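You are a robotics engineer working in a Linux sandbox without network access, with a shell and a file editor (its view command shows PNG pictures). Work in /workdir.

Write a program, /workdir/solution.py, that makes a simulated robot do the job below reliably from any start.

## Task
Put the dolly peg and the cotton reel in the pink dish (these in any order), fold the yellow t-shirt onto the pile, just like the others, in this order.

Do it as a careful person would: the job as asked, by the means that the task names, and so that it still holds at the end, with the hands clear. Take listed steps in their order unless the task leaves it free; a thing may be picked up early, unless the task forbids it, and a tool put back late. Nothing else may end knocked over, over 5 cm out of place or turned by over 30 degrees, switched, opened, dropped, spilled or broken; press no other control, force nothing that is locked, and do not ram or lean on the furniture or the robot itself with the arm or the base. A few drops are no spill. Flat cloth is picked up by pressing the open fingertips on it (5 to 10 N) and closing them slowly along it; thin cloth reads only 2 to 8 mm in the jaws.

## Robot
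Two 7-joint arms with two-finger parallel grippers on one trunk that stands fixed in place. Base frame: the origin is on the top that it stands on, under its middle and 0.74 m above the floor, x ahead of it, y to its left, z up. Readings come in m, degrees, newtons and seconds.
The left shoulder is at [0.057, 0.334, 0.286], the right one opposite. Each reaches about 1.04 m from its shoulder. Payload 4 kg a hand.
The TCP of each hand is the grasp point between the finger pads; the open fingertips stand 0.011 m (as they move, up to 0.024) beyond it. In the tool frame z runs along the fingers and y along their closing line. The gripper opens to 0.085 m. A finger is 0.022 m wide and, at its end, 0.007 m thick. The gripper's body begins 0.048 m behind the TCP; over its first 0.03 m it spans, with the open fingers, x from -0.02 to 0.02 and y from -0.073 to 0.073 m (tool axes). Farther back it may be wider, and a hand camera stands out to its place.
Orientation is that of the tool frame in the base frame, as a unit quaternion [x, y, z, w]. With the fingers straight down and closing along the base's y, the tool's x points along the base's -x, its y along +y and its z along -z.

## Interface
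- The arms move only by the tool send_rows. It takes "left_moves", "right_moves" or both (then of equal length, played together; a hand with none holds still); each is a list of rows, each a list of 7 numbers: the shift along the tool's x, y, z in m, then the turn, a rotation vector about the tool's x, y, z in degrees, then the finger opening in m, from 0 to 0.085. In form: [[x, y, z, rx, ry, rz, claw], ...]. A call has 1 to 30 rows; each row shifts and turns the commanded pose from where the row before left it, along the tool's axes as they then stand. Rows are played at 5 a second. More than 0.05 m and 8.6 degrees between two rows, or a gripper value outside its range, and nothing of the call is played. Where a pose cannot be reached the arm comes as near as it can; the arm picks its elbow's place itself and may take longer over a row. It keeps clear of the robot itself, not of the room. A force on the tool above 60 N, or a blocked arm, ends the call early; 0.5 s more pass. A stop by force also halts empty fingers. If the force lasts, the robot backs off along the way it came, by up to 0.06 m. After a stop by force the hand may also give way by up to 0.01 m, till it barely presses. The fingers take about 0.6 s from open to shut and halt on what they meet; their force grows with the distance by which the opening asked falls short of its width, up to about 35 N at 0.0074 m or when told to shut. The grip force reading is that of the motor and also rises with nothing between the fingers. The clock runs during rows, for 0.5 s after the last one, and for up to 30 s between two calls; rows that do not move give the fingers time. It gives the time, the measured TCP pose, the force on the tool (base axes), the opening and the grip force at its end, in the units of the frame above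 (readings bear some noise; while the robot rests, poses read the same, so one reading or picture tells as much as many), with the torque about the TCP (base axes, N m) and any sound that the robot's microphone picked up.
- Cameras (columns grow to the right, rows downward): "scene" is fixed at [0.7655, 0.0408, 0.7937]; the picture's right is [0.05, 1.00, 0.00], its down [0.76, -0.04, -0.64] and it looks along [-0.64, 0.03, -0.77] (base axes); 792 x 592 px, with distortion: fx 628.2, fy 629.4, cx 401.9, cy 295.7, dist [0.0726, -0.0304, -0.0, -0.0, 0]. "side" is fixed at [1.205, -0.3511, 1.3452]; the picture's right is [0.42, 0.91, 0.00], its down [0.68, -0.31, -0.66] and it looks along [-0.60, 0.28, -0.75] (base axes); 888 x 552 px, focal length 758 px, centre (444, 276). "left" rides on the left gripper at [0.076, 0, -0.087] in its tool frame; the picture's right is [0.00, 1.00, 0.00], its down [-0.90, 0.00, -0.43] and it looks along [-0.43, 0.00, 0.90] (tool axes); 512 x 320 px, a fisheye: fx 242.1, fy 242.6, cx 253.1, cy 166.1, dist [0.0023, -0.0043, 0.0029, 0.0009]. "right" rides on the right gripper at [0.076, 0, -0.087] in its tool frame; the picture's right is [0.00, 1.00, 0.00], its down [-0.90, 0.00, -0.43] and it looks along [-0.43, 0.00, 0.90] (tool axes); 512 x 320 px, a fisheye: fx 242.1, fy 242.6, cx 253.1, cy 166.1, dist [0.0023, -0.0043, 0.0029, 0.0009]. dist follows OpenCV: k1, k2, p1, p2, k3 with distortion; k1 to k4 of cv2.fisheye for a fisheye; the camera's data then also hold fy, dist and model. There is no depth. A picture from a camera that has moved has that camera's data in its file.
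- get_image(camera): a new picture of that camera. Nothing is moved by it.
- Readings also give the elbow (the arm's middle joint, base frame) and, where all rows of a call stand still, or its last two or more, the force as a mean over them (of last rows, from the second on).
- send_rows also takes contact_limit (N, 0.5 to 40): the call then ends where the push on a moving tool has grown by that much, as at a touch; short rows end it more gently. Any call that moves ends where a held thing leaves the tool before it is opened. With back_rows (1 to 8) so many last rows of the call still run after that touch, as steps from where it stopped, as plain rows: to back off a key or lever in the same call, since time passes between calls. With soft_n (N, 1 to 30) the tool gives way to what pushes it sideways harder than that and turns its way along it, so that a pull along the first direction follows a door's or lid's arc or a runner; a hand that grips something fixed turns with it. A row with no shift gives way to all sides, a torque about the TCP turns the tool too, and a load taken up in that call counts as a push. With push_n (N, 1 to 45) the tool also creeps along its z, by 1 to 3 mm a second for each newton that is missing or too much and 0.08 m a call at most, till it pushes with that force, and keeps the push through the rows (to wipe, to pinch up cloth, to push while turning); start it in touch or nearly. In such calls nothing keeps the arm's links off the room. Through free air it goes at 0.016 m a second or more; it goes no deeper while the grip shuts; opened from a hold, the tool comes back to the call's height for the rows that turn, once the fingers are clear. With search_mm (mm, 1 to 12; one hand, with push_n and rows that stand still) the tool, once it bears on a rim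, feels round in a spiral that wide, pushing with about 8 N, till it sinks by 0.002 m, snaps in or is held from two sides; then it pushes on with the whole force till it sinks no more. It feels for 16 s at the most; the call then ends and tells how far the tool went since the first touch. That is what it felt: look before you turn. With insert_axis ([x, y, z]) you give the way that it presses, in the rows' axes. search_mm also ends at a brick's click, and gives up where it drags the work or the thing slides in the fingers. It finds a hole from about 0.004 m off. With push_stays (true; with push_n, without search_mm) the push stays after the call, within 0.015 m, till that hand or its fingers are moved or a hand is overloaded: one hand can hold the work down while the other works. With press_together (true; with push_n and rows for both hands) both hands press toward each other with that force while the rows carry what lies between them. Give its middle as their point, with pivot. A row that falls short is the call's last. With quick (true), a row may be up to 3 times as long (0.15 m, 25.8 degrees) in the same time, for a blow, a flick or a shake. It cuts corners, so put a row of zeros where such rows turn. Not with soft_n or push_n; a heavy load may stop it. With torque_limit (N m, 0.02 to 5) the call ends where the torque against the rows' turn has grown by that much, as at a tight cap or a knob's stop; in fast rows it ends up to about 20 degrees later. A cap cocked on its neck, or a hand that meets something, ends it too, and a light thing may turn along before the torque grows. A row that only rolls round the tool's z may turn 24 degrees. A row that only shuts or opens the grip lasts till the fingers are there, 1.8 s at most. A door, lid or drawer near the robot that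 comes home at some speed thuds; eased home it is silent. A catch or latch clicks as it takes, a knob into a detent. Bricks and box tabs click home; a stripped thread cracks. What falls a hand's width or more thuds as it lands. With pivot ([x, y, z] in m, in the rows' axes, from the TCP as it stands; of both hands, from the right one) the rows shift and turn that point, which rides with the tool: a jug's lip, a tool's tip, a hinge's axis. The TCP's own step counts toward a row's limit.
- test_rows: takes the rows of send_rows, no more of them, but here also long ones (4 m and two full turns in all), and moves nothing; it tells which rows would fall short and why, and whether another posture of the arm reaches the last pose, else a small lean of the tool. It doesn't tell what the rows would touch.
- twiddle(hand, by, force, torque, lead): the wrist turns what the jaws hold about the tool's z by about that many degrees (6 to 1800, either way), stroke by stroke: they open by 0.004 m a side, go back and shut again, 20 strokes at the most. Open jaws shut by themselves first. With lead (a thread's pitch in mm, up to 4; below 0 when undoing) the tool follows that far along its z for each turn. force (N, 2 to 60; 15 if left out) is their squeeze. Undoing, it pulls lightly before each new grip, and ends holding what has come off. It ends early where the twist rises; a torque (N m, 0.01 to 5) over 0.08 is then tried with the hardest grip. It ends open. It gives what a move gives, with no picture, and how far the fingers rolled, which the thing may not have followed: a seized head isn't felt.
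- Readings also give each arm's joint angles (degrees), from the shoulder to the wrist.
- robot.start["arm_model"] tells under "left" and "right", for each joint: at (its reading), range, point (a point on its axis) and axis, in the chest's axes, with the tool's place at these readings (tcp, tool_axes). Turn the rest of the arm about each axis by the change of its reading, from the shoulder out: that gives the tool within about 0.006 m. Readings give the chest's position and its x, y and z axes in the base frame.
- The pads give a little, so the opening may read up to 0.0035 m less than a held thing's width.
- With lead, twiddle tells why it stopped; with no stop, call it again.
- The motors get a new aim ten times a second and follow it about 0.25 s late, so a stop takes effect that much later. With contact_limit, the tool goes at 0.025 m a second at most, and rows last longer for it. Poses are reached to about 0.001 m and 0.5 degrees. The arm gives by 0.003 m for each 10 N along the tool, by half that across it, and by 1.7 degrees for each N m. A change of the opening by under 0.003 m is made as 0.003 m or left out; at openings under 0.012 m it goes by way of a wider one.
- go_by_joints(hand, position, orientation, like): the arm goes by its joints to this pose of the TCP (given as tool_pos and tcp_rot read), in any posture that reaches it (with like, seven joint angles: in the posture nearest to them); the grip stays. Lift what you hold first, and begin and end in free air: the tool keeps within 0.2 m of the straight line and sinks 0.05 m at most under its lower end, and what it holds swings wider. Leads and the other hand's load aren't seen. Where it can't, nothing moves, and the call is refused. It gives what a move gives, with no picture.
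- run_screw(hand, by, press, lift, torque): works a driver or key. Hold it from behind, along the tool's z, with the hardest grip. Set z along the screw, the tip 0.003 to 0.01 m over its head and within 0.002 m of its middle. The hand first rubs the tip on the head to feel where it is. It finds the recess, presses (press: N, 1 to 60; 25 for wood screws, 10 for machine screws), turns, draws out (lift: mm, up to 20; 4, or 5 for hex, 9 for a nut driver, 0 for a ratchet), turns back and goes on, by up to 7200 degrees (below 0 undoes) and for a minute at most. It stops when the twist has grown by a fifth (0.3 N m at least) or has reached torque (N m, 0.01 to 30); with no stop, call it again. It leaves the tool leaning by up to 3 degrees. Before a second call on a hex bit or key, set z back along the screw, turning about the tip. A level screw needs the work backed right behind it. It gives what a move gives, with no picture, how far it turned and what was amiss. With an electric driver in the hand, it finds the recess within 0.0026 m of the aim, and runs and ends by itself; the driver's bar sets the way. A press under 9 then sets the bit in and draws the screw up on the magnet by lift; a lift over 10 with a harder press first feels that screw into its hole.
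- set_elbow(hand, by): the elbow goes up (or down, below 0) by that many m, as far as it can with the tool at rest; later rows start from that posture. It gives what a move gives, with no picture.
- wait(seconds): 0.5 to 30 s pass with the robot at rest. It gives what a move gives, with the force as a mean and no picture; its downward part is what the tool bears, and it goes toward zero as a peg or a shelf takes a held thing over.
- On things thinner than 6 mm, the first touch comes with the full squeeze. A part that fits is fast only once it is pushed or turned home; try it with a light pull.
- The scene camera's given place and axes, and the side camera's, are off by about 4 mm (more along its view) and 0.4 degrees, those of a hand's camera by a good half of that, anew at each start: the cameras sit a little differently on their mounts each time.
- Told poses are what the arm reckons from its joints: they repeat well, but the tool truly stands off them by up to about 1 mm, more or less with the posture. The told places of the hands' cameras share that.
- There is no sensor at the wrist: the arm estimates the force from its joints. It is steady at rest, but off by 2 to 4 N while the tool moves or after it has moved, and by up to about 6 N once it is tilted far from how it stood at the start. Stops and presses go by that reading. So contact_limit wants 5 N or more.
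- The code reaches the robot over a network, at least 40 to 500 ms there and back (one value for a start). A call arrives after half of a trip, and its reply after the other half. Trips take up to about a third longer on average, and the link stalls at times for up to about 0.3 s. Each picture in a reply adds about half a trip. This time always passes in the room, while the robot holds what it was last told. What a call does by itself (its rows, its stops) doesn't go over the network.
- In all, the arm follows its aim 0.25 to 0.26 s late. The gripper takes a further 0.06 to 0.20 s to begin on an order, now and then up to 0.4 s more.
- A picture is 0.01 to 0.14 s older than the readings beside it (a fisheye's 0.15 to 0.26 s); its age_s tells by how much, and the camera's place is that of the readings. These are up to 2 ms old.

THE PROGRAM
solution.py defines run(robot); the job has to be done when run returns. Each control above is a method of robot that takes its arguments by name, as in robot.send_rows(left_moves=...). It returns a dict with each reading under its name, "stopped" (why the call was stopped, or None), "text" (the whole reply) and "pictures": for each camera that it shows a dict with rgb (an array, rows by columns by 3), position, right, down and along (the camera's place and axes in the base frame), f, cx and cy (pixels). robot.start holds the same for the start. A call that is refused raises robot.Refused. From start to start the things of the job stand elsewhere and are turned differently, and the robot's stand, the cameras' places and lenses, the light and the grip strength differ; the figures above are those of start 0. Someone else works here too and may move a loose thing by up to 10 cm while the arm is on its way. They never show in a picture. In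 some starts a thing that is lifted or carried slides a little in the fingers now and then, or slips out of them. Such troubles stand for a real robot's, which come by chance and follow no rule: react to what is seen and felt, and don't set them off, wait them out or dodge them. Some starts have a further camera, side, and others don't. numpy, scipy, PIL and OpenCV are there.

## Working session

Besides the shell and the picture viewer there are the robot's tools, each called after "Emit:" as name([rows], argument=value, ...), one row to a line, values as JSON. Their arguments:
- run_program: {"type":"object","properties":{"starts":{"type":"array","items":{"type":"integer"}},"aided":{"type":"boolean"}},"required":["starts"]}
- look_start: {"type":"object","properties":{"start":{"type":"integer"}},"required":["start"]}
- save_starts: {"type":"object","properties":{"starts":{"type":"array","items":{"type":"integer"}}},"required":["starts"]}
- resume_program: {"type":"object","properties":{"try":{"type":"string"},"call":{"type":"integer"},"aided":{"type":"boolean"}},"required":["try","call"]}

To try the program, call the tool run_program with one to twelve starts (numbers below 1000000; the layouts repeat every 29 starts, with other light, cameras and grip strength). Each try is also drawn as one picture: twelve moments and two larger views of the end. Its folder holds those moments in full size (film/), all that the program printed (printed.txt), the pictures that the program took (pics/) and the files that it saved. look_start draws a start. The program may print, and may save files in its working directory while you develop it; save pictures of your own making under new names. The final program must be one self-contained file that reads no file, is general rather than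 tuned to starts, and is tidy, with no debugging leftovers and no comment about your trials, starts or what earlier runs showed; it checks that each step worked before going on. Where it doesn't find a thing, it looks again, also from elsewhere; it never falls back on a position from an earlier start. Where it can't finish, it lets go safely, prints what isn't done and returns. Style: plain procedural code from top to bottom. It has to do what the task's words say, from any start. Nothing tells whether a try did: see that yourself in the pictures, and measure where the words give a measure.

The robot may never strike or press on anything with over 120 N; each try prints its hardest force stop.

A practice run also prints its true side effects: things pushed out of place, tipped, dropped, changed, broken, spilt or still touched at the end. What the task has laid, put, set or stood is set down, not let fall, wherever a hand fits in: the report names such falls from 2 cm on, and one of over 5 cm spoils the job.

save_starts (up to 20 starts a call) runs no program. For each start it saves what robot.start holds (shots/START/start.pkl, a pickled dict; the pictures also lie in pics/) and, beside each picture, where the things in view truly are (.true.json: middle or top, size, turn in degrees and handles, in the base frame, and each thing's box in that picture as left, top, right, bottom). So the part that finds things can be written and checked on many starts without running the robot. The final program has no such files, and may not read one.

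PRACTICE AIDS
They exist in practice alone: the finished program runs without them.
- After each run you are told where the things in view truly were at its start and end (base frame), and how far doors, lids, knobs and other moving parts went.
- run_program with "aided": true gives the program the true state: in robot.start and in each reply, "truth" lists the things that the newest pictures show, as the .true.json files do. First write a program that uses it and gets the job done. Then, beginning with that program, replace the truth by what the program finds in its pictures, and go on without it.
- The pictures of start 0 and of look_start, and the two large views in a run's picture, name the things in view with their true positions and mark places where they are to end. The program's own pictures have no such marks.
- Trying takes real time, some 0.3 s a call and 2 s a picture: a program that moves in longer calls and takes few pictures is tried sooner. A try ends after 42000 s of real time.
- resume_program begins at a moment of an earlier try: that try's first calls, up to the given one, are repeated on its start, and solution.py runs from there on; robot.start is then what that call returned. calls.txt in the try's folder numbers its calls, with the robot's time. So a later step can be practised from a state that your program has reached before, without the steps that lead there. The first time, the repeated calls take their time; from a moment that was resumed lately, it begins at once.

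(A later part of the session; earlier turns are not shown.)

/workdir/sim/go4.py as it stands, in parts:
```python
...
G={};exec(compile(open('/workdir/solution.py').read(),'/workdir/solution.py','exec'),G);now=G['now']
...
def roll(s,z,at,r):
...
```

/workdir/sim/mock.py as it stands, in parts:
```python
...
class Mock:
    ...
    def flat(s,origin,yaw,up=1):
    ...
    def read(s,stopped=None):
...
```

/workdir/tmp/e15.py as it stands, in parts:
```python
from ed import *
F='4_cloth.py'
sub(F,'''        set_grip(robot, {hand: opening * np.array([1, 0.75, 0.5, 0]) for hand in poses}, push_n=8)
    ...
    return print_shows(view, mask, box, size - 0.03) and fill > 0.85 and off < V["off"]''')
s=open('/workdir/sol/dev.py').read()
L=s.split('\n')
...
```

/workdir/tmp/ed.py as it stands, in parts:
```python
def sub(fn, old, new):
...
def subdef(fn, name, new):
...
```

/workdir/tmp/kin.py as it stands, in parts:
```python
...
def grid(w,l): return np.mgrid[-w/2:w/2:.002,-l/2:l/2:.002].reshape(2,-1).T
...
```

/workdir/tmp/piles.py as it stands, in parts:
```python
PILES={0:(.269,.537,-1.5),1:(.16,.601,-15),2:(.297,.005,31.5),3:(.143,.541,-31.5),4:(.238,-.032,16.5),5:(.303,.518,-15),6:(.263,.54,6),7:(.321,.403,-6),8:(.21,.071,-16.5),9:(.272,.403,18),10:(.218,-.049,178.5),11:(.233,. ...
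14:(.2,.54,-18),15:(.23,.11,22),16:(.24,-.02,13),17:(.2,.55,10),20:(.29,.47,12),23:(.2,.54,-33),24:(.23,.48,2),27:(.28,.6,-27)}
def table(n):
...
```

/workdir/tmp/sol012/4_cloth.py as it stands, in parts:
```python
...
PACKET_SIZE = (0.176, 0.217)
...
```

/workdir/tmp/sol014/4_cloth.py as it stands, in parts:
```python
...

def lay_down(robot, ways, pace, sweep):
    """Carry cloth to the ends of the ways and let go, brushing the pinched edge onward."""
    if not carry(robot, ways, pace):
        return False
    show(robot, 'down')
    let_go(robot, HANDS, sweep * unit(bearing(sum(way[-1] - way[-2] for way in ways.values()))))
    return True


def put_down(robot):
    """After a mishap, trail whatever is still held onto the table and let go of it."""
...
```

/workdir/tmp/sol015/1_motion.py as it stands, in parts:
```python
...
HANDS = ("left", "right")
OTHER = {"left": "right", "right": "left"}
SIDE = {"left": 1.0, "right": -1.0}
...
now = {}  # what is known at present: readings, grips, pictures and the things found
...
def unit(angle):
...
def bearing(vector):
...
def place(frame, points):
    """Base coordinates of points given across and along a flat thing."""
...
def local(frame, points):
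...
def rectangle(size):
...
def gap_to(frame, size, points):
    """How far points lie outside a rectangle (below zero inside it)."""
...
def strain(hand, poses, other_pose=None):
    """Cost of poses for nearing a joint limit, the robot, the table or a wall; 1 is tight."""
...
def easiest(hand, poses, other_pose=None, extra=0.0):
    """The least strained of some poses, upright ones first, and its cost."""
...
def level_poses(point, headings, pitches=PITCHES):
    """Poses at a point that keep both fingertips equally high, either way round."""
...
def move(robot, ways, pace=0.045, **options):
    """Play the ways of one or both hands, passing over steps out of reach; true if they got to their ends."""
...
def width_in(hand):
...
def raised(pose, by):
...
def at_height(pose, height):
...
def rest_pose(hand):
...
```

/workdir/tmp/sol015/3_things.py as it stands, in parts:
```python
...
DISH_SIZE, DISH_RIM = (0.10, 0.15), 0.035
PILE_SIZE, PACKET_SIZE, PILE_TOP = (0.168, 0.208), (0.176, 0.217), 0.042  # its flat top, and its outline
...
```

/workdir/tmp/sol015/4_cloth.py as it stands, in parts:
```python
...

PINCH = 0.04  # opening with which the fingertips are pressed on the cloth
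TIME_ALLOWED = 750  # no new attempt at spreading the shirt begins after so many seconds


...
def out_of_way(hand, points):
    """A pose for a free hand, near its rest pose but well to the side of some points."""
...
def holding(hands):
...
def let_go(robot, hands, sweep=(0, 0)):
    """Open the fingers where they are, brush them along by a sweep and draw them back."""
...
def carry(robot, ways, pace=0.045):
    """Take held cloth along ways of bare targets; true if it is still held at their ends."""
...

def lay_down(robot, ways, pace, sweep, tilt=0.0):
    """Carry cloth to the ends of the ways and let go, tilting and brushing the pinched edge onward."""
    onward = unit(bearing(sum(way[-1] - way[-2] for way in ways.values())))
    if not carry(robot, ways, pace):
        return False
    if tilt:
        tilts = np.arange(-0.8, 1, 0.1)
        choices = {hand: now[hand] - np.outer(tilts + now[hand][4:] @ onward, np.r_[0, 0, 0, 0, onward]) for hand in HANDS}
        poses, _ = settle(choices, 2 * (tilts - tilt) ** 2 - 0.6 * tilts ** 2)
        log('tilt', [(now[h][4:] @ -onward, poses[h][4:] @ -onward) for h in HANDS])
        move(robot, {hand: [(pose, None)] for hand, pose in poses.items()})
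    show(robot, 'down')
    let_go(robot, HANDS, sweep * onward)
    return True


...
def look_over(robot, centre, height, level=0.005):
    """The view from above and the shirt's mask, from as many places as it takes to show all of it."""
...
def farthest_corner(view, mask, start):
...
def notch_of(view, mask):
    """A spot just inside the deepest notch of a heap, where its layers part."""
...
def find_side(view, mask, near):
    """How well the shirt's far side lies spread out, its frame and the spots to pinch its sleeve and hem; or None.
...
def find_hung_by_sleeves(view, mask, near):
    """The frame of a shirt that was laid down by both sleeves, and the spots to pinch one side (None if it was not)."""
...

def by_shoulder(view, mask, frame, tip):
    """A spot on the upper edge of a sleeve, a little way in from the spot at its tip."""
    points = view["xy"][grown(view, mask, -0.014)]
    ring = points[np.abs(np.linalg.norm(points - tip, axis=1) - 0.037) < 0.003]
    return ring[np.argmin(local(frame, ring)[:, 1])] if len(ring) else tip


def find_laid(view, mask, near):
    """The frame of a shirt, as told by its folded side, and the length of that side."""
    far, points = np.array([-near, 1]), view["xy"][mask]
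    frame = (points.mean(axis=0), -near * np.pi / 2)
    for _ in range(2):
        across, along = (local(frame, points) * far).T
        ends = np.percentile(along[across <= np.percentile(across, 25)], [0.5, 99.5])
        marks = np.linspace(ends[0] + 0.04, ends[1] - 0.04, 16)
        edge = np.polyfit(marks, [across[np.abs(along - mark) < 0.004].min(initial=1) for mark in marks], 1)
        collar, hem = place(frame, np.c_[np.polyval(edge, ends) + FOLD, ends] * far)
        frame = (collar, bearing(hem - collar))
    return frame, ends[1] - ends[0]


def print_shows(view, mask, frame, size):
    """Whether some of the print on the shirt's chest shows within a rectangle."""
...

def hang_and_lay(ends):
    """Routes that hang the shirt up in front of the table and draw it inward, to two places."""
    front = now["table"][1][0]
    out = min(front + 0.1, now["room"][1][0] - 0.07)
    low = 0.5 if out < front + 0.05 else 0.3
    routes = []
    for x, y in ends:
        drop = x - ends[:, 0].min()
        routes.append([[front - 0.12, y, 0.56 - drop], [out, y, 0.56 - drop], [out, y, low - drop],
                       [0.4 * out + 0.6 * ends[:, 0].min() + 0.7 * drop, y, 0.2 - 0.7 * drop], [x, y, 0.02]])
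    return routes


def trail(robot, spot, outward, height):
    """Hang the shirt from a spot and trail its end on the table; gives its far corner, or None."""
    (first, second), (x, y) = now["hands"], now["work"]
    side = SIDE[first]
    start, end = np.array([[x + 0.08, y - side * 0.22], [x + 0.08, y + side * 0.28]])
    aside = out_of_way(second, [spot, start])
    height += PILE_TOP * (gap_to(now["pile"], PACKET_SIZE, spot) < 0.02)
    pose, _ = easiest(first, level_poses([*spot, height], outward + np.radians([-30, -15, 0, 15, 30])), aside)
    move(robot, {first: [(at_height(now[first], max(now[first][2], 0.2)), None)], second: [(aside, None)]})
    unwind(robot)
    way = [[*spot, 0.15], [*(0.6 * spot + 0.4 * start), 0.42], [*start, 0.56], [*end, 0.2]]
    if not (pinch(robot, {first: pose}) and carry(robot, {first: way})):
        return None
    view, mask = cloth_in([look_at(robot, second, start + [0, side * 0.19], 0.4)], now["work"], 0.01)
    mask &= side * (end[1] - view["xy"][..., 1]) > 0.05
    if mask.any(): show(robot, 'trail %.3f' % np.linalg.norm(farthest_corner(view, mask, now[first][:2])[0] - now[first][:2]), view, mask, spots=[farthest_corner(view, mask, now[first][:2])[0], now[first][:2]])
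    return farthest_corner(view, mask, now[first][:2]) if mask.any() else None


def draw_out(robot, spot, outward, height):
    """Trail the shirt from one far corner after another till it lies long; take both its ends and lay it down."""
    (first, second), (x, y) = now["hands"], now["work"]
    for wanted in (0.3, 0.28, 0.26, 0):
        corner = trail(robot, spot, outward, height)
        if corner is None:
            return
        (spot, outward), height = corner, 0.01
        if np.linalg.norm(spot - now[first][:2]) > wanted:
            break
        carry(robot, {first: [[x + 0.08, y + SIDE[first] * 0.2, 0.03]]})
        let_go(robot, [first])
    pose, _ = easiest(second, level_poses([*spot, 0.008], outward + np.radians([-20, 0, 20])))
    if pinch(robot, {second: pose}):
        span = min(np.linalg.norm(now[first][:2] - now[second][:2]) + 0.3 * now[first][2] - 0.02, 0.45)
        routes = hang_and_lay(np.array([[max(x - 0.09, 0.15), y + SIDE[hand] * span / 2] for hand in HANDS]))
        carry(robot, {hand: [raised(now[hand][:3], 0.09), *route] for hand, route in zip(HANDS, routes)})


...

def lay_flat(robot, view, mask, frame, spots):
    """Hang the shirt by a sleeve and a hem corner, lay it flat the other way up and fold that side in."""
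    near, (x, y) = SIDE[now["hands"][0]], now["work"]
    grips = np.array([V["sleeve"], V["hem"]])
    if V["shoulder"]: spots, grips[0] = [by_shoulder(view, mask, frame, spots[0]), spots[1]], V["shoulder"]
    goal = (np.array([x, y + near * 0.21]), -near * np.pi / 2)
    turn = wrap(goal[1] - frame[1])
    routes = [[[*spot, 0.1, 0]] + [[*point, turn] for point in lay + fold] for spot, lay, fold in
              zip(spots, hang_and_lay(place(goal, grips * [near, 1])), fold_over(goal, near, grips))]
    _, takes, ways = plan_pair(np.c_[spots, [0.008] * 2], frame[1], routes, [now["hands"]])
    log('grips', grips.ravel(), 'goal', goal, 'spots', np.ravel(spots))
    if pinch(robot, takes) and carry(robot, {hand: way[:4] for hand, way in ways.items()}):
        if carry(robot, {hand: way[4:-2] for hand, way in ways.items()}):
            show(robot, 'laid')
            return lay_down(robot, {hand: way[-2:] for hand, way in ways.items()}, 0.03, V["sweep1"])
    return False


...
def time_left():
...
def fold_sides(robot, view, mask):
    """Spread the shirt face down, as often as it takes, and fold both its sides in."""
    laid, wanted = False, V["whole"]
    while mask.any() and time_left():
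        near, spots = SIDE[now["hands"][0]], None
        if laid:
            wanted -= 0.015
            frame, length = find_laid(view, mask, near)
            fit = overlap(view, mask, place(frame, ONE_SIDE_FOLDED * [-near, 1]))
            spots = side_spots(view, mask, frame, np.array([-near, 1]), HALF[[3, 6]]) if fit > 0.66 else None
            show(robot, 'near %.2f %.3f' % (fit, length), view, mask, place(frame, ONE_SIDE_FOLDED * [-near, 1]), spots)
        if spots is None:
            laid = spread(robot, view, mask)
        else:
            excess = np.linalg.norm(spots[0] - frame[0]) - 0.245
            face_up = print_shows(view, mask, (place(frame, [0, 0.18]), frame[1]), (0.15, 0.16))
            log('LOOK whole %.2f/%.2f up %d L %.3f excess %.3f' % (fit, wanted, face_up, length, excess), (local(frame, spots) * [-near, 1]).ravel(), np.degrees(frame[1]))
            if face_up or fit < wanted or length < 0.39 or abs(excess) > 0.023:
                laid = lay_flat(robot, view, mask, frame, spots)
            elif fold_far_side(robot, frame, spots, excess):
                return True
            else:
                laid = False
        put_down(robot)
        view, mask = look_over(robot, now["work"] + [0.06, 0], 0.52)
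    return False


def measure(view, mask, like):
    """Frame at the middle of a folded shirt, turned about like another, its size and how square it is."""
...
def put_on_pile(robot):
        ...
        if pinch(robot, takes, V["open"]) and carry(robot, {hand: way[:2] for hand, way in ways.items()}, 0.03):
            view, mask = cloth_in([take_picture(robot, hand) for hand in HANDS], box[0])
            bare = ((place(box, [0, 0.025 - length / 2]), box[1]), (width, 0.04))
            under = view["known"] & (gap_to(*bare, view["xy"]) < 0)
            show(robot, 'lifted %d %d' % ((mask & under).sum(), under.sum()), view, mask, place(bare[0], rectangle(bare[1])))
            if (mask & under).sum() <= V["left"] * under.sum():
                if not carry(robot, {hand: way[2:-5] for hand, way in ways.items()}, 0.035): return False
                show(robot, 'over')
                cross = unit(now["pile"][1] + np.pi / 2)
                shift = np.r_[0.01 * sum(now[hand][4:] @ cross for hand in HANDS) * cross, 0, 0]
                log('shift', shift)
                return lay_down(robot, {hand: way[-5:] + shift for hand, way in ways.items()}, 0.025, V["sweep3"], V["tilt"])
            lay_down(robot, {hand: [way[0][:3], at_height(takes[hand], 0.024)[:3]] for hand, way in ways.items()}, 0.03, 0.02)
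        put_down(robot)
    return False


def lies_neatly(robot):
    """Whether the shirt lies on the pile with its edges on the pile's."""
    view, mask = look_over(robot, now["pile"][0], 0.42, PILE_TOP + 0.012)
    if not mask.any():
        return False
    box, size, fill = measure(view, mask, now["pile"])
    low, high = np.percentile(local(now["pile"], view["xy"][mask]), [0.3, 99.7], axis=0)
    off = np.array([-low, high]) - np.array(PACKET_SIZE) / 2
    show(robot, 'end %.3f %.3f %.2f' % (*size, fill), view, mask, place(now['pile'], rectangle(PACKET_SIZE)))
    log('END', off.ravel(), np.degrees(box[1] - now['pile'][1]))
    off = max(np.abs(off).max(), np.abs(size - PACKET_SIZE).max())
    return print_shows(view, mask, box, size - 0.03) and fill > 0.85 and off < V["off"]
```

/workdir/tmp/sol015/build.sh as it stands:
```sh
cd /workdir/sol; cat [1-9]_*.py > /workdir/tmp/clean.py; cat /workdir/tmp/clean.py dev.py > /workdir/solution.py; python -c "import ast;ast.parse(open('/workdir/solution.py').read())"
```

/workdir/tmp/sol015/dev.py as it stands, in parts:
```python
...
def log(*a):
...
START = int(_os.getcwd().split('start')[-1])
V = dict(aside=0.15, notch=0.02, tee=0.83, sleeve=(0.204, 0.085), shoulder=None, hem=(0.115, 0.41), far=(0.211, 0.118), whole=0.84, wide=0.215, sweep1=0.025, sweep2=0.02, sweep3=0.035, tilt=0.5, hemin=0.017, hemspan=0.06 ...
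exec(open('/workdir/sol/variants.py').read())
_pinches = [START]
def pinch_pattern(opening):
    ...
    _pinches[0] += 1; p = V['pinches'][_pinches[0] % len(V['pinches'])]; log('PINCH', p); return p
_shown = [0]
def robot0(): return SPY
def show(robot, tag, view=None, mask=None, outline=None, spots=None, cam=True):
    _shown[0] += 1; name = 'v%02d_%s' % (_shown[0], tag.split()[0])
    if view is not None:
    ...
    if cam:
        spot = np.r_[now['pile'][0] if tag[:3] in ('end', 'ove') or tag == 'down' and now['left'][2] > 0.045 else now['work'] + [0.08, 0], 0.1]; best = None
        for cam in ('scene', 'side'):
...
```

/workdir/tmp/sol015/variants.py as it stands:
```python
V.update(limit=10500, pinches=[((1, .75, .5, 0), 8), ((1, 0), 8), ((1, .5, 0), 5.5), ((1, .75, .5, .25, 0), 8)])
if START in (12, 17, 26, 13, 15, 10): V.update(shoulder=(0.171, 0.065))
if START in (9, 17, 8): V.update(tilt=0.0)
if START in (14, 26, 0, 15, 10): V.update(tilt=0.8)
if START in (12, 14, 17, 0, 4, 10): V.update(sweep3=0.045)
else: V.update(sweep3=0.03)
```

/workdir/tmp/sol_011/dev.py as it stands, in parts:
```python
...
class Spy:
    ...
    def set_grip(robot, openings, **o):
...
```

View /workdir/tmp/o.png

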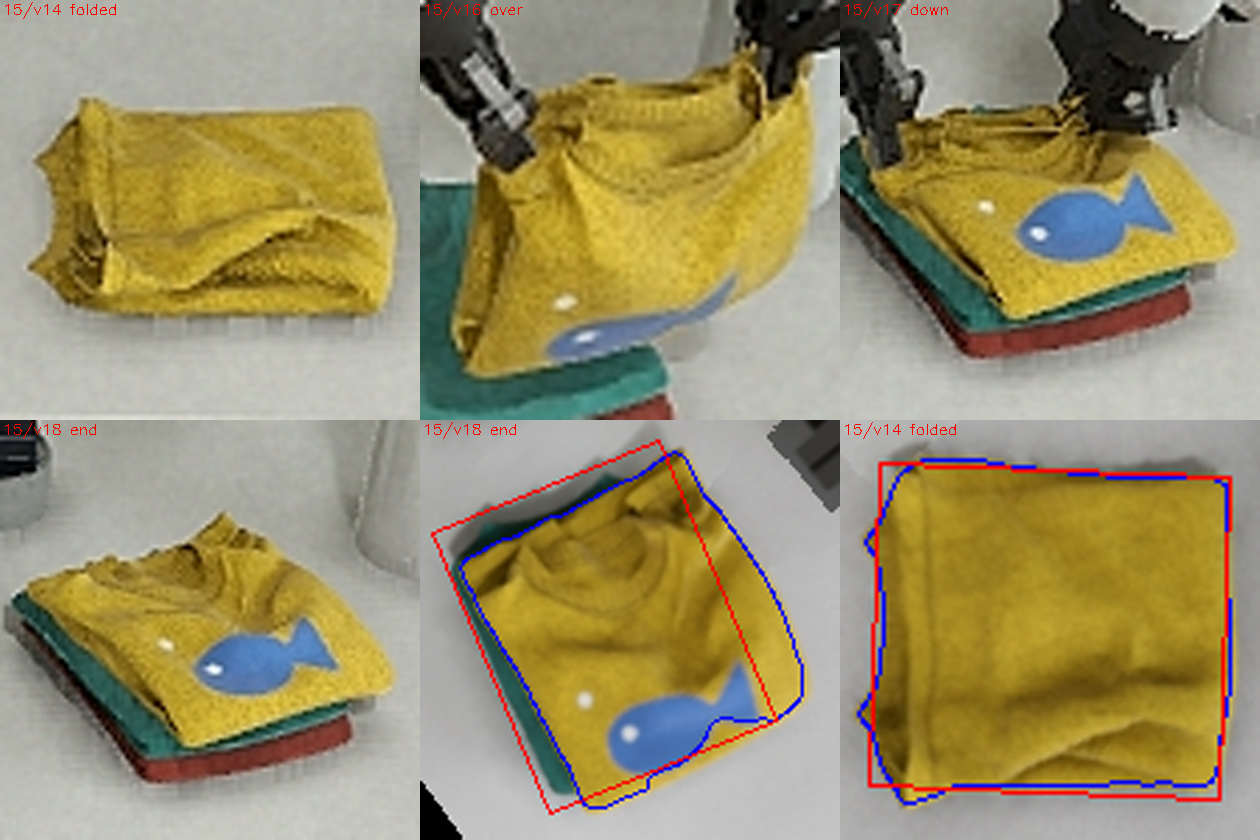

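```bash
cd /workdir/tmp; grep -A3 '^166 t=' ../runs/015_start15/log.txt | cut -c1-170; cat > e16.py <<'E'
from ed import *
F='4_cloth.py'
sub(F,'''PINCH = 0.04  # opening with which the fingertips are pressed on the cloth
''','''PINCH = 0.04  # opening with which the fingertips are pressed on the cloth
SLOWLY, AT_ONCE = np.array([1, 0.75, 0.5, 0]), np.array([1, 0])  # how they shut from there
''')
subdef(F,'pinch','''
def press_and_shut(robot, poses, opening, steps):
    """Press the open fingertips on the cloth and shut them in steps; gives the poses that caught none."""
    move(robot, {hand: [(at_height(now[hand], max(now[hand][2], 0.04)), None), (raised(pose, 0.085), opening),
                        (raised(pose, 0.011 * np.linalg.norm(pose[4:])), opening)] for hand, pose in poses.items()})
    set_grip(robot, {hand: opening * steps for hand in poses}, push_n=8)
    return {hand: pose for hand, pose in poses.items() if width_in(hand) < 0.0015}


def pinch(robot, poses, opening=PINCH):
    """Pinch flat cloth, farther in after a miss; true if all these hands have some."""
    for _ in range(3):
        poses = {hand: pose + [*(0.012 * unit(bearing(now["cloth"] - pose[:2]))), 0, 0, 0, 0]
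                 for hand, pose in press_and_shut(robot, poses, opening, SLOWLY).items()}
        if not poses:
            return True
    return False


def pinch_corner(robot, hand, spot, outward, height):
    """Pinch loose cloth, from other sides and farther in after a miss; true if the hand has some."""
    for turn, inset, deeper, steps in ((0, 0, 0, AT_ONCE), (70, 0.008, 0.002, SLOWLY), (-55, 0.022, 0.003, SLOWLY)):
        poses = level_poses([*(spot - inset * unit(outward)), height - deeper], outward + np.radians(turn + np.arange(-24, 25, 12)))
        if not press_and_shut(robot, {hand: easiest(hand, poses)[0]}, PINCH, steps):
            return True
    return False
''')
subdef(F,'lay_down','''
def lay_down(robot, ways, pace, sweep):
    """Carry cloth to the ends of the ways and let go, brushing the pinched edge onward."""
    onward = unit(bearing(sum(way[-1] - way[-2] for way in ways.values())))
    if not carry(robot, ways, pace):
        return False
    show(robot, 'down')
    let_go(robot, HANDS, sweep * onward)
    return True
''')
s=open('/workdir/sol/'+F).read();a=s.index('def by_shoulder');b=s.index('def find_laid');open('/workdir/sol/'+F,'w').write(s[:a]+s[b:])
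sub(F,'''    if V["shoulder"]: spots, grips[0] = [by_shoulder(view, mask, frame, spots[0]), spots[1]], V["shoulder"]
''','')
subdef(F,'hang_and_lay','''
def hang_and_lay(ends, swing=False):
    """Routes that hang the shirt up in front of the table and draw it inward, to two places.

    A swing inward and out again lets a tucked flap fall open first.
    """
    front = now["table"][1][0]
    out = min(front + 0.1, now["room"][1][0] - 0.07)
    low = 0.5 if out < front + 0.05 else 0.3
    steps = [(front - 0.12, 0.56), (out, 0.56)] + [(x, max(low, 0.42)) for x in (out, 0.25, out) if swing] + [(out, low)]
    routes = []
    for x, y in ends:
        drop = x - ends[:, 0].min()
        routes.append([[ahead, y, height - drop] for ahead, height in steps]
                      + [[0.4 * out + 0.6 * ends[:, 0].min() + 0.7 * drop, y, 0.2 - 0.7 * drop], [x, y, 0.02]])
    return routes
''')
sub(F,'''    pose, _ = easiest(first, level_poses([*spot, height], outward + np.radians([-30, -15, 0, 15, 30])), aside)
''','')
sub(F,'if not (pinch(robot, {first: pose}) and carry(robot, {first: way})):','if not (pinch_corner(robot, first, spot, outward, height) and carry(robot, {first: way})):')
sub(F,'''    pose, _ = easiest(second, level_poses([*spot, 0.008], outward + np.radians([-20, 0, 20])))
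    if pinch(robot, {second: pose}):''','''    if pinch_corner(robot, second, spot, outward, 0.008):''')
sub(F,'def lay_flat(robot, view, mask, frame, spots):','def lay_flat(robot, frame, spots, swing):')
sub(F,'hang_and_lay(place(goal, grips * [near, 1])), fold_over','hang_and_lay(place(goal, grips * [near, 1]), swing), fold_over')
sub(F,'{hand: way[:4] for hand, way in ways.items()}','{hand: way[:-4] for hand, way in ways.items()}')
sub(F,'{hand: way[4:-2] for hand, way in ways.items()}','{hand: way[-4:-2] for hand, way in ways.items()}')
subdef(F,'spread','''
def spread(robot, view, mask, laid):
    """Take the next step that brings a crumpled shirt nearer to lying flat; true if that was to lay it flat."""
    central = abs(now["work"][1]) < 0.15  # there the shirt may lie either way round
    near, middle = SIDE[now["hands"][0]], view["xy"][mask].mean(axis=0)
    corner, outward = farthest_corner(view, mask, middle)
    if np.linalg.norm(corner - middle) < 0.13:
        draw_out(robot, *notch_of(view, mask), 0.018)
        return False
    sides = [side for side in (find_side(view, mask, way) for way in (1, -1)) if side]
    if sides:
        _, way, frame, spots = max(sides, key=lambda side: side[0])
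        same_hem_corner = laid and np.linalg.norm(spots[1] - now["work"] + [0.06, near * 0.2]) < 0.045
        if same_hem_corner or way != near and not central:
            corner, outward, spots = spots[0], bearing(spots[0] - middle), None
        else:
            now["hands"] = HANDS[::int(way)]
    else:
        frame, spots = find_hung_by_sleeves(view, mask, near if central else -near)
    if spots is None:
        draw_out(robot, corner, outward, 0.009)
        return False
    return lay_flat(robot, frame, spots, swing=V["swing"])
''')
sub(F,'while mask.any() and time_left():','while mask.any() and time_left() and not any(holding([hand]) for hand in HANDS):')
sub(F,'laid = spread(robot, view, mask)','laid = spread(robot, view, mask, laid)')
sub(F,'''length < 0.39 or abs(excess) > 0.023:
                laid = lay_flat(robot, view, mask, frame, spots)''','''length < 0.39 or not -0.033 < excess < 0.023:
                laid = lay_flat(robot, frame, spots, swing=V["swing"] and fit < 0.8)''')
sub(F,'''                cross = unit(now["pile"][1] + np.pi / 2)
                shift = np.r_[0.01 * sum(now[hand][4:] @ cross for hand in HANDS) * cross, 0, 0]
                log('shift', shift)
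                return lay_down(robot, {hand: way[-5:] + shift for hand, way in ways.items()}, 0.025, V["sweep3"], V["tilt"])
''','''                lean = sum(take[4:] for take in takes.values()) @ unit(box[1] - np.pi / 2)  # it hangs off to the other side
                shift = np.outer(lean * np.linspace(0.028, 0.015, 5), [*unit(now["pile"][1] + np.pi / 2), 0, 0])
                log('shift', lean, shift[0])
                return lay_down(robot, {hand: way[-5:] + shift for hand, way in ways.items()}, 0.025, V["sweep3"])
''')
subdef(F,'lies_neatly','''
def push_in(robot, points, axis, sign):
    """Push the folded shirt's points that stand out over one side of the pile back with the open fingers."""
    pile, out = now["pile"], sign * points[:, axis]
    inward = pile[1] + (np.pi / 2 if axis == 0 else np.pi) + (np.pi if sign < 0 else 0)
    beside = np.clip(points[out > out.max() - 0.015, 1 - axis].mean(), -0.035, 0.035)
    edge = max(np.ptp(points[:, axis]), PACKET_SIZE[axis]) / 2
    start, end = place(pile, np.roll([(sign * (out.max() + 0.028), beside), (sign * (edge + 0.012), beside)], axis, axis=1))
    fingers = np.linspace(start, end, 4)[:, None] + np.outer([0.046, -0.046], unit(inward + np.pi / 2))
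    if gap_to(now["dish"], DISH_SIZE, fingers).min() < 0.02:
        return False
    poses = level_poses([*end, 0.022], [inward], np.radians(np.arange(-32, 33, 4)))
    poses[:, :2] += 0.033 * poses[:, 4:]  # leaning fingers meet the cloth above their tips
    back = np.r_[start - end, 0, 0, 0, 0]
    choices = [(*easiest(hand, poses, out_of_way(OTHER[hand], [end]), strain(hand, poses + back, raised(rest_pose(OTHER[hand]), 9))), hand)
               for hand in HANDS]
    pose, cost, hand = min(choices, key=lambda choice: choice[1])
    log('PUSH', axis, sign, hand, pose, back[:2], cost)
    if cost > 2.5:
        return False
    move(robot, {hand: [(at_height(pose + back, 0.13), 0.085)], OTHER[hand]: [(out_of_way(OTHER[hand], [end]), None)]})
    move(robot, {hand: [(pose + back, None)]}, pace=0.03)
    move(robot, {hand: [(pose, None)]}, contact_limit=12)
    show(robot, 'pushed')
    clear = now[hand] - [*(0.02 * unit(inward)), 0, 0, 0, 0]
    move(robot, {hand: [(clear, None), (at_height(clear, 0.15), None)]})
    return True


def square_up(robot):
    """Push in what stands out over the pile's edges; true if the shirt then lies neatly on it."""
    for pushes_left in (3, 2, 1, 0):
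        view, mask = look_over(robot, now["pile"][0], 0.42, PILE_TOP + 0.012)
        if not mask.any():
            return False
        points = local(now["pile"], view["xy"][mask])
        over = np.percentile(points, [0.3, 99.7], axis=0) * [[-1], [1]] - np.array(PACKET_SIZE) / 2
        box, size, fill = measure(view, mask, now["pile"])
        show(robot, 'end %.3f %.3f %.2f' % (*size, fill), view, mask, place(now['pile'], rectangle(PACKET_SIZE)))
        log('END', over.ravel(), np.degrees(box[1] - now['pile'][1]))
        end, axis = np.unravel_index(np.argmax(over), over.shape)
        if not (pushes_left and V["push"] + 0.003 * (3 - pushes_left) < over.max() < 0.06 and push_in(robot, points, axis, 2 * end - 1)):
            break
    off = max(np.abs(over).max(), np.abs(size - PACKET_SIZE).max())
    neat = print_shows(view, mask, box, size - 0.03) and fill > 0.85 and off < V["off"]
    log('NEAT', neat)
    experiments(robot, box, size)
    return neat
''')
sub('9_run.py','lies_neatly(robot)','square_up(robot)')
sub('dev.py','tee=0.83, sleeve=(0.204, 0.085), shoulder=None,','tee=0.86, sleeve=(0.204, 0.085), swing=True, push=0.016,')
sub('dev.py','sweep3=0.035, tilt=0.5,','sweep3=0.05,')
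sub('dev.py','back=0.0, endz=0.02, off=0.025, pinches=[((1, .75, .5, 0), 8)])','back=-0.005, endz=0.02, off=0.025, exp=())')
s=open('/workdir/sol/dev.py').read();a=s.index('_pinches = [START]');b=s.index('_shown = [0]')
new='''def experiments(robot, box, size):
    for kind in V['exp']:
        for sign in (1, -1):
            spot = place(box, [sign * (size[0] / 2 - 0.028), 0.032 - size[1] / 2])
            inner = place(box, [sign * (size[0] / 2 - 0.05), 0.075 - size[1] / 2])
            outer = place(box, [sign * (size[0] / 2 - 0.002), -0.012 - size[1] / 2])
            z = PILE_TOP + (0.008 if kind == 'spread' else 0.014)
            poses = level_poses([*(spot if kind == 'spread' else inner), z], [box[1] - sign * np.radians(-20)], np.radians(np.arange(-32, 33, 4)))
            pose, cost, hand = min([(*easiest(h, poses, out_of_way(OTHER[h], [spot])), h) for h in HANDS], key=lambda c: c[1])
            log('EXP', kind, sign, hand, pose, cost)
            if cost > 1.5: continue
            move(robot, {hand: [(at_height(now[hand], max(now[hand][2], .13)), 0.0), (at_height(pose, 0.13), 0.0)], OTHER[hand]: [(at_height(now[OTHER[hand]], max(now[OTHER[hand]][2], .13)), None), (out_of_way(OTHER[hand], [spot]), None)]})
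            if kind == 'spread':
                move(robot, {hand: [(pose, None)]}, pace=0.03)
                set_grip(robot, {hand: [0.04]})
                move(robot, {hand: [(at_height(pose, 0.13), None)]})
            else:
                end = np.r_[outer, pose[2:]]
                move(robot, {hand: [(raised(pose, 0.015), None), (pose + [*(0.15 * (outer - inner)), 0, 0, 0, 0], None), (end, None), (at_height(end, 0.13), None)]}, pace=0.022)
        view, mask = look_over(robot, now['pile'][0], 0.42, PILE_TOP + 0.012)
        box, size, fill = measure(view, mask, now['pile'])
        show(robot, 'end %s %.3f %.3f %.2f' % (kind, *size, fill), view, mask, place(now['pile'], rectangle(PACKET_SIZE)))
    if V.get('stop'): raise TimeoutError
'''
open('/workdir/sol/dev.py','w').write(s[:a]+new+s[b:])
sub('dev.py',"tag[:3] in ('end', 'ove')","tag[:3] in ('end', 'ove', 'pus')")
open('/workdir/sol/variants.py','w').write("V.update(limit=15000)\n")
E
python e16.py && sh ../sol/build.sh; cat ../sim/two.sh; cat ../sim/go4.py; cat kin.py
```

```text
166 t=356.1 real=8926 pinch/put_on_pile/fold_shirt {'right_moves': 4, 'left_moves': 4, 'push_n': 8}
      l [0.3859, -0.2144, 0.0307] F[-3.7, 2.6, 9.3] o0.0076 g18.6 q[51, 70, -3, 40, -13, 82, -83]
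      r [0.2457, -0.2129, 0.0306] F[3.6, 1.7, 9.6] o0.0068 g19.6 q[0, 44, 11, 136, -54, 44, 24]
167 t=357.7 real=9029 carry/put_on_pile/fold_shirt {'right_moves': 5, 'left_moves': 5}
cd /workdir/sim; prog=$1; shift
for n in "$@"; do timeout 560 python $prog $n > ../tmp/m$n.txt 2>&1 & done; wait
for n in "$@"; do echo "== $n"; uniq ../tmp/m$n.txt | cut -c1-200 | tail -6; grep -E "^LOOK|^AGAIN|^SHOW|^STEP|^pair|STRAIN|^grips|^transfer|^END|Error|line " ../tmp/mock/x_start$n/log.txt | sed -e "s/{'centre.*//" | cut -c1-200; done
import sys,os
from mock import *
from mont import mont
n=int(sys.argv[1])
d=f'/workdir/tmp/mock/x_start{n}';os.makedirs(d,exist_ok=True);os.chdir(d);os.system('rm -f *')
G={};exec(compile(open('/workdir/solution.py').read(),'/workdir/solution.py','exec'),G);now=G['now']
G['V'].update(eval(os.environ.get('V','{}')))
C=float(os.environ.get('C',.024))
m=Mock(n,c=C,mut=float(os.environ.get('MU',.6)));t=time.time()
for k in('dolly peg','cotton reel','pink dish'): m.L.pop(k,None)
def roll(s,z,at,r):
    "fold the part s>at over, about radius r (for z=0)"
    a=np.clip((s-at)/r,0,np.pi);rest=np.maximum(s-at-np.pi*r,0);R=r-z
    return np.where(s>at,at+R*np.sin(a)-rest,s),np.where(s>at,r-R*np.cos(a),z)
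def _run(robot):
    G['begin'](robot);now['table']=(np.array(m.L['table'][::2]),np.array(m.L['table'][1::2]));now['room']=(now['table'][0]-.02,now['table'][1]+[.25,.03])
    P=m.L['folded teal t-shirt'];now['pile']=(np.array(P['centre'][:2]),np.radians(P['yaw']-90));G['choose_work_place']()
    for h in HANDS: G['stand_up'](robot,h,G['rest_pose'](h))
    sg=G['SIDE'][now['hands'][0]];x,y=now['work'];U=m.cl.U
    u,v=U[:,0].copy(),U[:,1].copy();z=0*u
    u,z=roll(u,z,.083,.004);u,z=roll(-u,z,.08,.0075);v,z=roll(v,z,.195,.019)
    fr=(np.array([x+.04,y+sg*.21]),-sg*np.pi/2);m.cl.X[:,:2]=G['place'](fr,np.c_[u,v]);m.cl.X[:,2]=z+.002;m.cl.V[:]=0;m.cl.advance(300)
    now['shirt']=(G['place'](fr,[0,.11]),fr[1])
    side=[];run=m.run
    def spy(T,goal):
        run(T,goal)
        if any(m.g.values()) and T<.3:
            a=now['pile'][1];side.append(np.vstack([draw(m.cl,260,np.r_[now['pile'][0],.14],(np.sin(a),-np.cos(a),.15),600),draw(m.cl,260,np.r_[now['pile'][0],.14],(np.cos(a),np.sin(a),.3),600)]))
    m.run=spy
    try: print('put',G['put_on_pile'](robot),G['lies_neatly'](robot))
    except ZeroDivisionError as e: print('EXC',e)
    a=now['pile'][1];side.append(np.vstack([draw(m.cl,260,np.r_[now['pile'][0],.14],(np.sin(a),-np.cos(a),.15),600),draw(m.cl,260,np.r_[now['pile'][0],.05],(0.01,0,1),600)]))
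    mont(side[-28::3],'side.png',5,260) if 0 else cv2.imwrite('side.png',np.hstack(side[:-1][-18::3]+side[-1:]))
G['_run']=_run;G['run'](m);print('sim %.0f real %.0f calls %d'%(m.t,time.time()-t,m.calls))
if m.film: mont(m.film[-48:],'film.png',4,400)
from ld import *
from piles import *
import time
globals().update({k:G[k] for k in 'place unit strain HANDS OTHER SIDE rest_pose plan'.split()})
V=G['V'];V.update(eval(os.environ.get('V','{}')))
what=sys.argv[1].split(',');ns=[int(a) for a in sys.argv[2].split(',')] if len(sys.argv)>2 else sorted(PILES)
pp=G['plan_pair'];out=[]
def spy(*a,**k):
    t=time.time();b=pp(*a,**k);tr=plan({h:[(p,None) for p in w] for h,w in b[2].items()},b[1])
    c=np.array([[strain(h,tr[h][k,:6],tr[OTHER[h]][k,:6])[0] for h in HANDS] for k in range(len(tr['left']))]);k=c.max(1).argmax()
    d=lambda p:'%4.0f|%3.0f %3.0f'%tuple(np.degrees(p[3:6]))
    out.append('%.1f L%.1f R%.1f @%d/%d take l(%s) r(%s) end l(%s) r(%s) %.1fs'%(b[0],*c.max(0),k,len(c),d(b[1]['left']),d(b[1]['right']),d(tr['left'][-1]),d(tr['right'][-1]),time.time()-t))
    if os.environ.get('D'):
        for k in range(len(c)): print(k,c[k].round(1),tr['left'][k,:3],d(tr['left'][k]),tr['right'][k,:3],d(tr['right'][k]))
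    raise StopIteration
G['plan_pair']=spy
def grid(w,l): return np.mgrid[-w/2:w/2:.002,-l/2:l/2:.002].reshape(2,-1).T
for n in ns:
    x,y,a=PILES[n];now['table'],now['room']=table(n);now['pile']=(np.array([x,y]),np.radians(a));G['choose_work_place']();now['grip']={h:0 for h in HANDS}
    for h in HANDS: now[h]=rest_pose(h)
    if os.environ.get('REV'): now['hands']=now['hands'][::-1]
    near=SIDE[now['hands'][0]];wx,wy=now['work'];fr=(np.array([wx,wy+near*.21]),-near*np.pi/2);sx=min(now['table'][1][0]-.17,.33)
    for w in what:
      try:
        if w=='lay': G['lay_flat'](None,None,None,fr,place(fr,np.array([(.228,.09),(.137,.407)])*[-near,1]))
        if w=='diag':
            f2=(np.array([wx+.17,wy+near*.14]),fr[1]-near*.87);G['lay_flat'](None,None,None,f2,place(f2,np.array([(.228,.09),(.125,.38)])*[-near,1]))
        if w=='tee':
            f2=(np.array([max(wx-.09,.15),wy]),0);G['lay_flat'](None,None,None,f2,place(f2,np.array([(.2,.02),(.14,.305)])*[-near*(-1 if os.environ.get('IN') else 1),1]))
        if w=='far': G['fold_far_side'](None,fr,place(fr,np.array([(.228,.09),(.137,.407)])*[-near,1]),0)
        if w=='half':
            now['shirt']=(np.array([sx,wy]),fr[1]);G['look_at_folded']=lambda *a:(place(now['shirt'],grid(.18,.415)),np.array([.18,.415]));G['fold_in_half'](None)
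        if w=='put':
            c=abs(wy+near*.21);pull=max(c-.335,min(max(c-V['aside'],0),.22+abs(abs(wy)-.36)*0 if abs(wy)>.2 else 1));now['shirt']=(np.array([sx,wy+near*(.1-pull)]),fr[1]);G['look_at_folded']=lambda *a:(place(now['shirt'],grid(.18,.215)),np.array([.18,.215]));G['put_on_pile'](None)
      except StopIteration: print(n,(x,y,a),now['work'],w,out[-1])
```

```bash
cd /workdir/tmp; python - <<'E'
from ed import *
sub('4_cloth.py','poses[:, :2] += 0.033 * poses[:, 4:]','poses[:, :2] += 0.022 * poses[:, 4:]')
sub('dev.py',"(0.008 if kind == 'spread'","(0.009 if kind == 'spread'")
E
sed -i "s/lies_neatly/square_up/" ../sim/go4.py; grep -n "lay_flat\|lies_neatly\|spread\|fold_sides" ../sim/go*.py | cut -c1-200
python - <<'E'
import re
s=open('/workdir/tmp/kin.py').read()
s=s.replace("G['lay_flat'](None,None,None,fr,place(fr,np.array([(.228,.09),(.137,.407)])*[-near,1]))","G['lay_flat'](None,fr,place(fr,np.array([(.228,.09),(.137,.407)])*[-near,1]),True)")
s=s.replace("G['lay_flat'](None,None,None,f2,place(f2,np.array([(.228,.09),(.125,.38)])*[-near,1]))","G['lay_flat'](None,f2,place(f2,np.array([(.228,.09),(.125,.38)])*[-near,1]),True)")
s=s.replace("G['lay_flat'](None,None,None,f2,place(f2,np.array([(.2,.02),(.14,.305)])*[-near*(-1 if os.environ.get('IN') else 1),1]))","G['lay_flat'](None,f2,place(f2,np.array([(.2,.02),(.14,.305)])*[-near*(-1 if os.environ.get('IN') else 1),1]),True)")
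s+='''
if 'push' in what:
  def mv(*a,**k): raise StopIteration
  G['move']=mv;L=[];G['log']=lambda *a:L.append(a)
  for n in ns:
    x,y,a=PILES[n];now['table'],now['room']=table(n);now['pile']=(np.array([x,y]),np.radians(a));now['dish']=(np.array([9,9.]),0)
    for h in HANDS: now[h]=rest_pose(h)
    r=[]
    for axis in (0,1):
      for sign in (-1,1):
        try: G['push_in'](None,grid(.184,.2)+np.eye(2)[axis]*sign*.03,axis,sign)
        except StopIteration: pass
        r.append('%s %4.1f lean %2.0f'%(L[-1][3][0],L[-1][-1],np.degrees(np.linalg.norm(L[-1][4][4:]))))
    print(n,(x,y,a),' | '.join(r))
'''
open('/workdir/tmp/kin.py','w').write(s)
E
sh ../sol/build.sh; python kin.py push; python kin.py diag 0,2,10,13,14 | cut -c1-150
```

```text
../sim/go2.py:14:    ok=G['fold_sides'](robot,*G['look_over'](robot,now['work']+[.06,0],.52));print('sides',ok)
../sim/go2.py:17:    print('neat',ok and G['lies_neatly'](robot))
0 (0.269, 0.537, -1.5) l  0.0 lean  0 | r  0.1 lean 20 | l  0.2 lean 28 | l  0.0 lean  0
1 (0.16, 0.601, -15) l  0.0 lean  0 | l  0.2 lean 32 | l  0.0 lean  0 | l  0.0 lean  0
2 (0.297, 0.005, 31.5) r  0.0 lean  0 | l  0.0 lean  0 | l  0.0 lean  0 | l  0.0 lean  0
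3 (0.143, 0.541, -31.5) l  0.0 lean  0 | l  5.0 lean 32 | l  0.0 lean  4 | l  0.1 lean 20
4 (0.238, -0.032, 16.5) r  0.0 lean  0 | l  0.0 lean  0 | l  0.0 lean  4 | l  0.0 lean  0
5 (0.303, 0.518, -15) l  0.0 lean  0 | r  0.0 lean 16 | l  0.1 lean 24 | l  0.0 lean  0
6 (0.263, 0.54, 6) l  0.0 lean  0 | r  0.1 lean 20 | l  0.2 lean 32 | l  0.0 lean  0
7 (0.321, 0.403, -6) l  0.0 lean  0 | r  0.0 lean  0 | l  0.4 lean 32 | l  0.0 lean  0
8 (0.21, 0.071, -16.5) r  0.0 lean  0 | l  0.0 lean  0 | r  0.0 lean  8 | l  0.0 lean  0
9 (0.272, 0.403, 18) l  0.0 lean 16 | r  0.0 lean  0 | r  8.6 lean 12 | l  0.0 lean  0
10 (0.218, -0.049, 178.5) l  0.0 lean  0 | l  0.0 lean  0 | l  0.0 lean  0 | l  0.0 lean 12
11 (0.233, 0.042, 195) l  0.0 lean  0 | r  0.0 lean  0 | l  0.0 lean  0 | l  0.0 lean  4
12 (0.267, 0.606, 4.5) l  0.0 lean  0 | l  0.0 lean 12 | l  0.0 lean  8 | l  0.0 lean  0
13 (0.311, 0.273, -15) l  0.0 lean  4 | r  0.0 lean  0 | r  0.3 lean 16 | l  0.0 lean  0
14 (0.2, 0.54, -18) l  0.0 lean  0 | l  1.1 lean 32 | l  0.1 lean 20 | l  0.0 lean  0
15 (0.23, 0.11, 22) r  0.0 lean  4 | l  0.0 lean  0 | r  0.0 lean  4 | l  0.0 lean  0
16 (0.24, -0.02, 13) r  0.0 lean  0 | l  0.0 lean  0 | r  0.0 lean  0 | l  0.0 lean  0
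17 (0.2, 0.55, 10) l  0.0 lean  0 | r  0.1 lean 24 | l  1.3 lean 32 | l  0.0 lean  0
20 (0.29, 0.47, 12) l  0.0 lean  0 | r  0.0 lean 12 | l  0.6 lean 32 | l  0.0 lean  0
22 (0.322, 0.61, -7.5) l  0.0 lean  0 | l  0.0 lean  4 | l  0.0 lean  0 | l  0.0 lean  0
23 (0.2, 0.54, -33) l  0.0 lean  0 | l  1.1 lean 32 | l  0.0 lean  4 | l  0.0 lean  4
24 (0.23, 0.48, 2) l  0.0 lean  0 | r  0.0 lean  8 | l  7.1 lean 32 | l  0.0 lean  0
26 (0.243, 0.52, 21) l  0.0 lean  0 | r  0.1 lean 24 | l  1.0 lean 32 | l  0.0 lean  0
27 (0.28, 0.6, -27) l  0.0 lean  0 | l  0.0 lean 16 | l  0.0 lean  0 | l  0.0 lean  0
0 (0.269, 0.537, -1.5) [0.232 0.02 ] diag 0.1 L0.0 R0.0 @35/40 take l(  40|  0   0) r(  40|-12 -10) end l(  90| -3   3) r(  90|-11 -12) 0.5s
2 (0.297, 0.005, 31.5) [ 0.25  -0.376] diag 0.0 L0.0 R0.0 @33/40 take l( -40|  0   0) r( -40|  0   0) end l( -90| -1  -1) r( -90| -2   6) 0.5s
10 (0.218, -0.049, 178.5) [0.27 0.36] diag 0.0 L0.0 R0.0 @9/37 take l(  40|  0   0) r(  40|  0   0) end l(  90| -0  -2) r(  90|  1   1) 0.4s
13 (0.311, 0.273, -15) [ 0.25 -0.09] diag 0.2 L0.0 R0.0 @24/40 take l(  40|  0   0) r(  40|-18 -15) end l(  90| -3  -0) r(  90|-23 -14) 0.4s
14 (0.2, 0.54, -18) [0.232 0.02 ] diag 0.1 L0.0 R0.0 @35/40 take l(  40|  0   0) r(  40|-12 -10) end l(  90| -3   3) r(  90|-11 -12) 0.4s
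```

```bash
cd /workdir; V="dict(push=0.002,exp=('spread','brush'))" sh sim/two.sh go4.py 0 2; grep -hE "PUSH|EXP|NEAT|shift" tmp/mock/x_start0/log.txt tmp/mock/x_start2/log.txt | cut -c1-200
```

```text
== 0
  File "/workdir/solution.py", line 1336, in push_in
    if gap_to(now["dish"], DISH_SIZE, fingers).min() < 0.02:
              ~~~^^^^^^^^
KeyError: 'dish'

sim 29 real 10 calls 10
SHOW folded 0.172 0.210 0.99 
pair 1.14 right [ 0.336  0.197  0.012 -0.646 -0.554  0.192] -> [ 0.206  0.474  0.062 -1.606] left [ 0.206  0.195  0.012  0.471 -0.478 -0.446] -> [ 0.21   0.604  0.062 -1.606]
SHOW lifted 0 1718 
SHOW over 
SHOW down 
SHOW end 0.186 0.214 0.94 
END [ 0.025  0.042 -0.011 -0.044] 2.0000000000000027
  File "/workdir/solution.py", line 1478, in run
  File "/workdir/sim/go4.py", line 30, in _run
  File "/workdir/solution.py", line 1368, in square_up
  File "/workdir/solution.py", line 1336, in push_in
KeyError: 'dish'
== 2
    slices_having_nans = np.isnan(arr[-1, ...])
                                  ~~~^^^^^^^^^
IndexError: index -1 is out of bounds for axis 0 with size 0

sim 15 real 3 calls 5
SHOW folded 0.174 0.212 1.00 
pair 34.74 left [ 0.224 -0.563  0.012 -0.995  0.645 -0.663] -> [ 0.274 -0.09   0.062  2.112] right [ 0.356 -0.565  0.012  0.471 -0.082  0.16 ] -> [0.206 0.023 0.062 2.112]
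   STRAIN left 18.5 13 / 16 [ 0.224 -0.563  0.097 -0.995  0.645 -0.663]
   STRAIN right 5.26 13 / 16 [ 0.356 -0.565  0.097  0.471 -0.082  0.16 ]
   STRAIN left 19.36 0 / 3 [ 0.224 -0.563 -0.    -0.995  0.645 -0.663]
  File "/workdir/solution.py", line 1478, in run
  File "/workdir/sim/go4.py", line 30, in _run
  File "/workdir/solution.py", line 1312, in put_on_pile
  File "/workdir/solution.py", line 317, in take_picture
IndexError: index -1 is out of bounds for axis 0 with size 0
shift 1.0324865379098251 [0.001 0.029 0.    0.   ]
```

```bash
cd /workdir; sed -i "s/G\['choose_work_place'\]()$/G['choose_work_place']();now['dish']=(np.array([9,9.]),0)/" sim/go4.py; sed -i "s/lies_neatly/square_up/" sim/go2.py; V="dict(push=0.002,exp=('spread','brush'))" sh sim/two.sh go4.py 0 13; grep -hE "PUSH|EXP|NEAT|shift" tmp/mock/x_start0/log.txt tmp/mock/x_start13/log.txt | cut -c1-200
```

```text
== 0
  !! overstretch 0.128 of 0.090
  !! overstretch 0.129 of 0.090
  !! overstretch 0.128 of 0.090
  !! overstretch 0.130 of 0.090
put True False
sim 57 real 11 calls 26
SHOW folded 0.172 0.210 0.99 
pair 1.14 right [ 0.336  0.197  0.012 -0.646 -0.554  0.192] -> [ 0.206  0.474  0.062 -1.606] left [ 0.206  0.195  0.012  0.471 -0.478 -0.446] -> [ 0.21   0.604  0.062 -1.606]
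SHOW lifted 0 1718 
SHOW over 
SHOW down 
SHOW end 0.186 0.214 0.94 
END [ 0.025  0.042 -0.011 -0.044] 2.0000000000000027
SHOW end spread 0.186 0.214 0.94 
   STRAIN left 9.94 4 / 6 [ 0.101  0.465  0.056  0.349 -0.197 -0.072]
   STRAIN left 2.1 0 / 4 [ 0.101  0.465  0.13   0.349 -0.197 -0.072]
SHOW end brush 0.186 0.214 0.94 
== 13
  !! overstretch 0.130 of 0.090
  !! overstretch 0.128 of 0.090
  !! overstretch 0.129 of 0.090
  !! overstretch 0.130 of 0.090
put True False
sim 67 real 9 calls 29
SHOW folded 0.172 0.209 0.99 
pair 0.43 right [ 0.366  0.108  0.012 -0.646 -0.499  0.15 ] -> [ 0.249  0.207  0.062 -1.571] left [ 0.236  0.108  0.012  0.297 -0.214 -0.254] -> [ 0.249  0.337  0.062 -1.571]
SHOW lifted 0 1720 
SHOW over 
SHOW down 
   STRAIN left 1.81 1 / 4 [ 0.199  0.342  0.062 -1.571 -0.232 -0.324]
SHOW end 0.183 0.214 0.95 
END [ 0.02   0.054 -0.01  -0.051] 3.0128121376037624
SHOW end spread 0.183 0.214 0.95 
   STRAIN right 9.36 5 / 6 [ 0.129  0.37   0.13  -0.296 -0.134  0.041]
   STRAIN left 8.46 0 / 11 [0.46 0.66 0.36 0.4  0.   0.  ]
   STRAIN right 9.37 0 / 11 [ 0.129  0.37   0.13  -0.296 -0.134  0.041]
SHOW end brush 0.183 0.214 0.95 
shift 1.0324865379098251 [0.001 0.029 0.    0.   ]
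PUSH 1 -1 left [ 0.127  0.507  0.022 -0.035 -0.558  0.019] [-0.06   0.002] 2.7311384450719527
NEAT False
EXP spread 1 left [ 0.145  0.491  0.051  0.349 -0.328 -0.119] 0.10186862355053432
EXP spread -1 left [ 0.145  0.621  0.051 -0.349  0.    -0.   ] 0.0
EXP brush 1 left [ 0.188  0.513  0.056  0.349 -0.197 -0.072] 0.026318945069571623
EXP brush -1 left [ 0.188  0.599  0.056 -0.349  0.    -0.   ] 0.0
shift 0.7130374004845961 [0.   0.02 0.   0.  ]
PUSH 1 -1 right [ 0.17   0.307  0.022  0.    -0.349 -0.   ] [-0.069  0.   ] 3.8042086408698186
NEAT False
EXP spread 1 right [0.181 0.219 0.051 0.402 0.    0.   ] 0.0
EXP spread -1 right [ 0.174  0.346  0.051 -0.296 -0.267  0.082] 0.046789235679238435
EXP brush 1 right [0.222 0.244 0.056 0.402 0.    0.   ] 0.0
EXP brush -1 right [ 0.218  0.326  0.056 -0.296 -0.134  0.041] 0.011697308919809609
```

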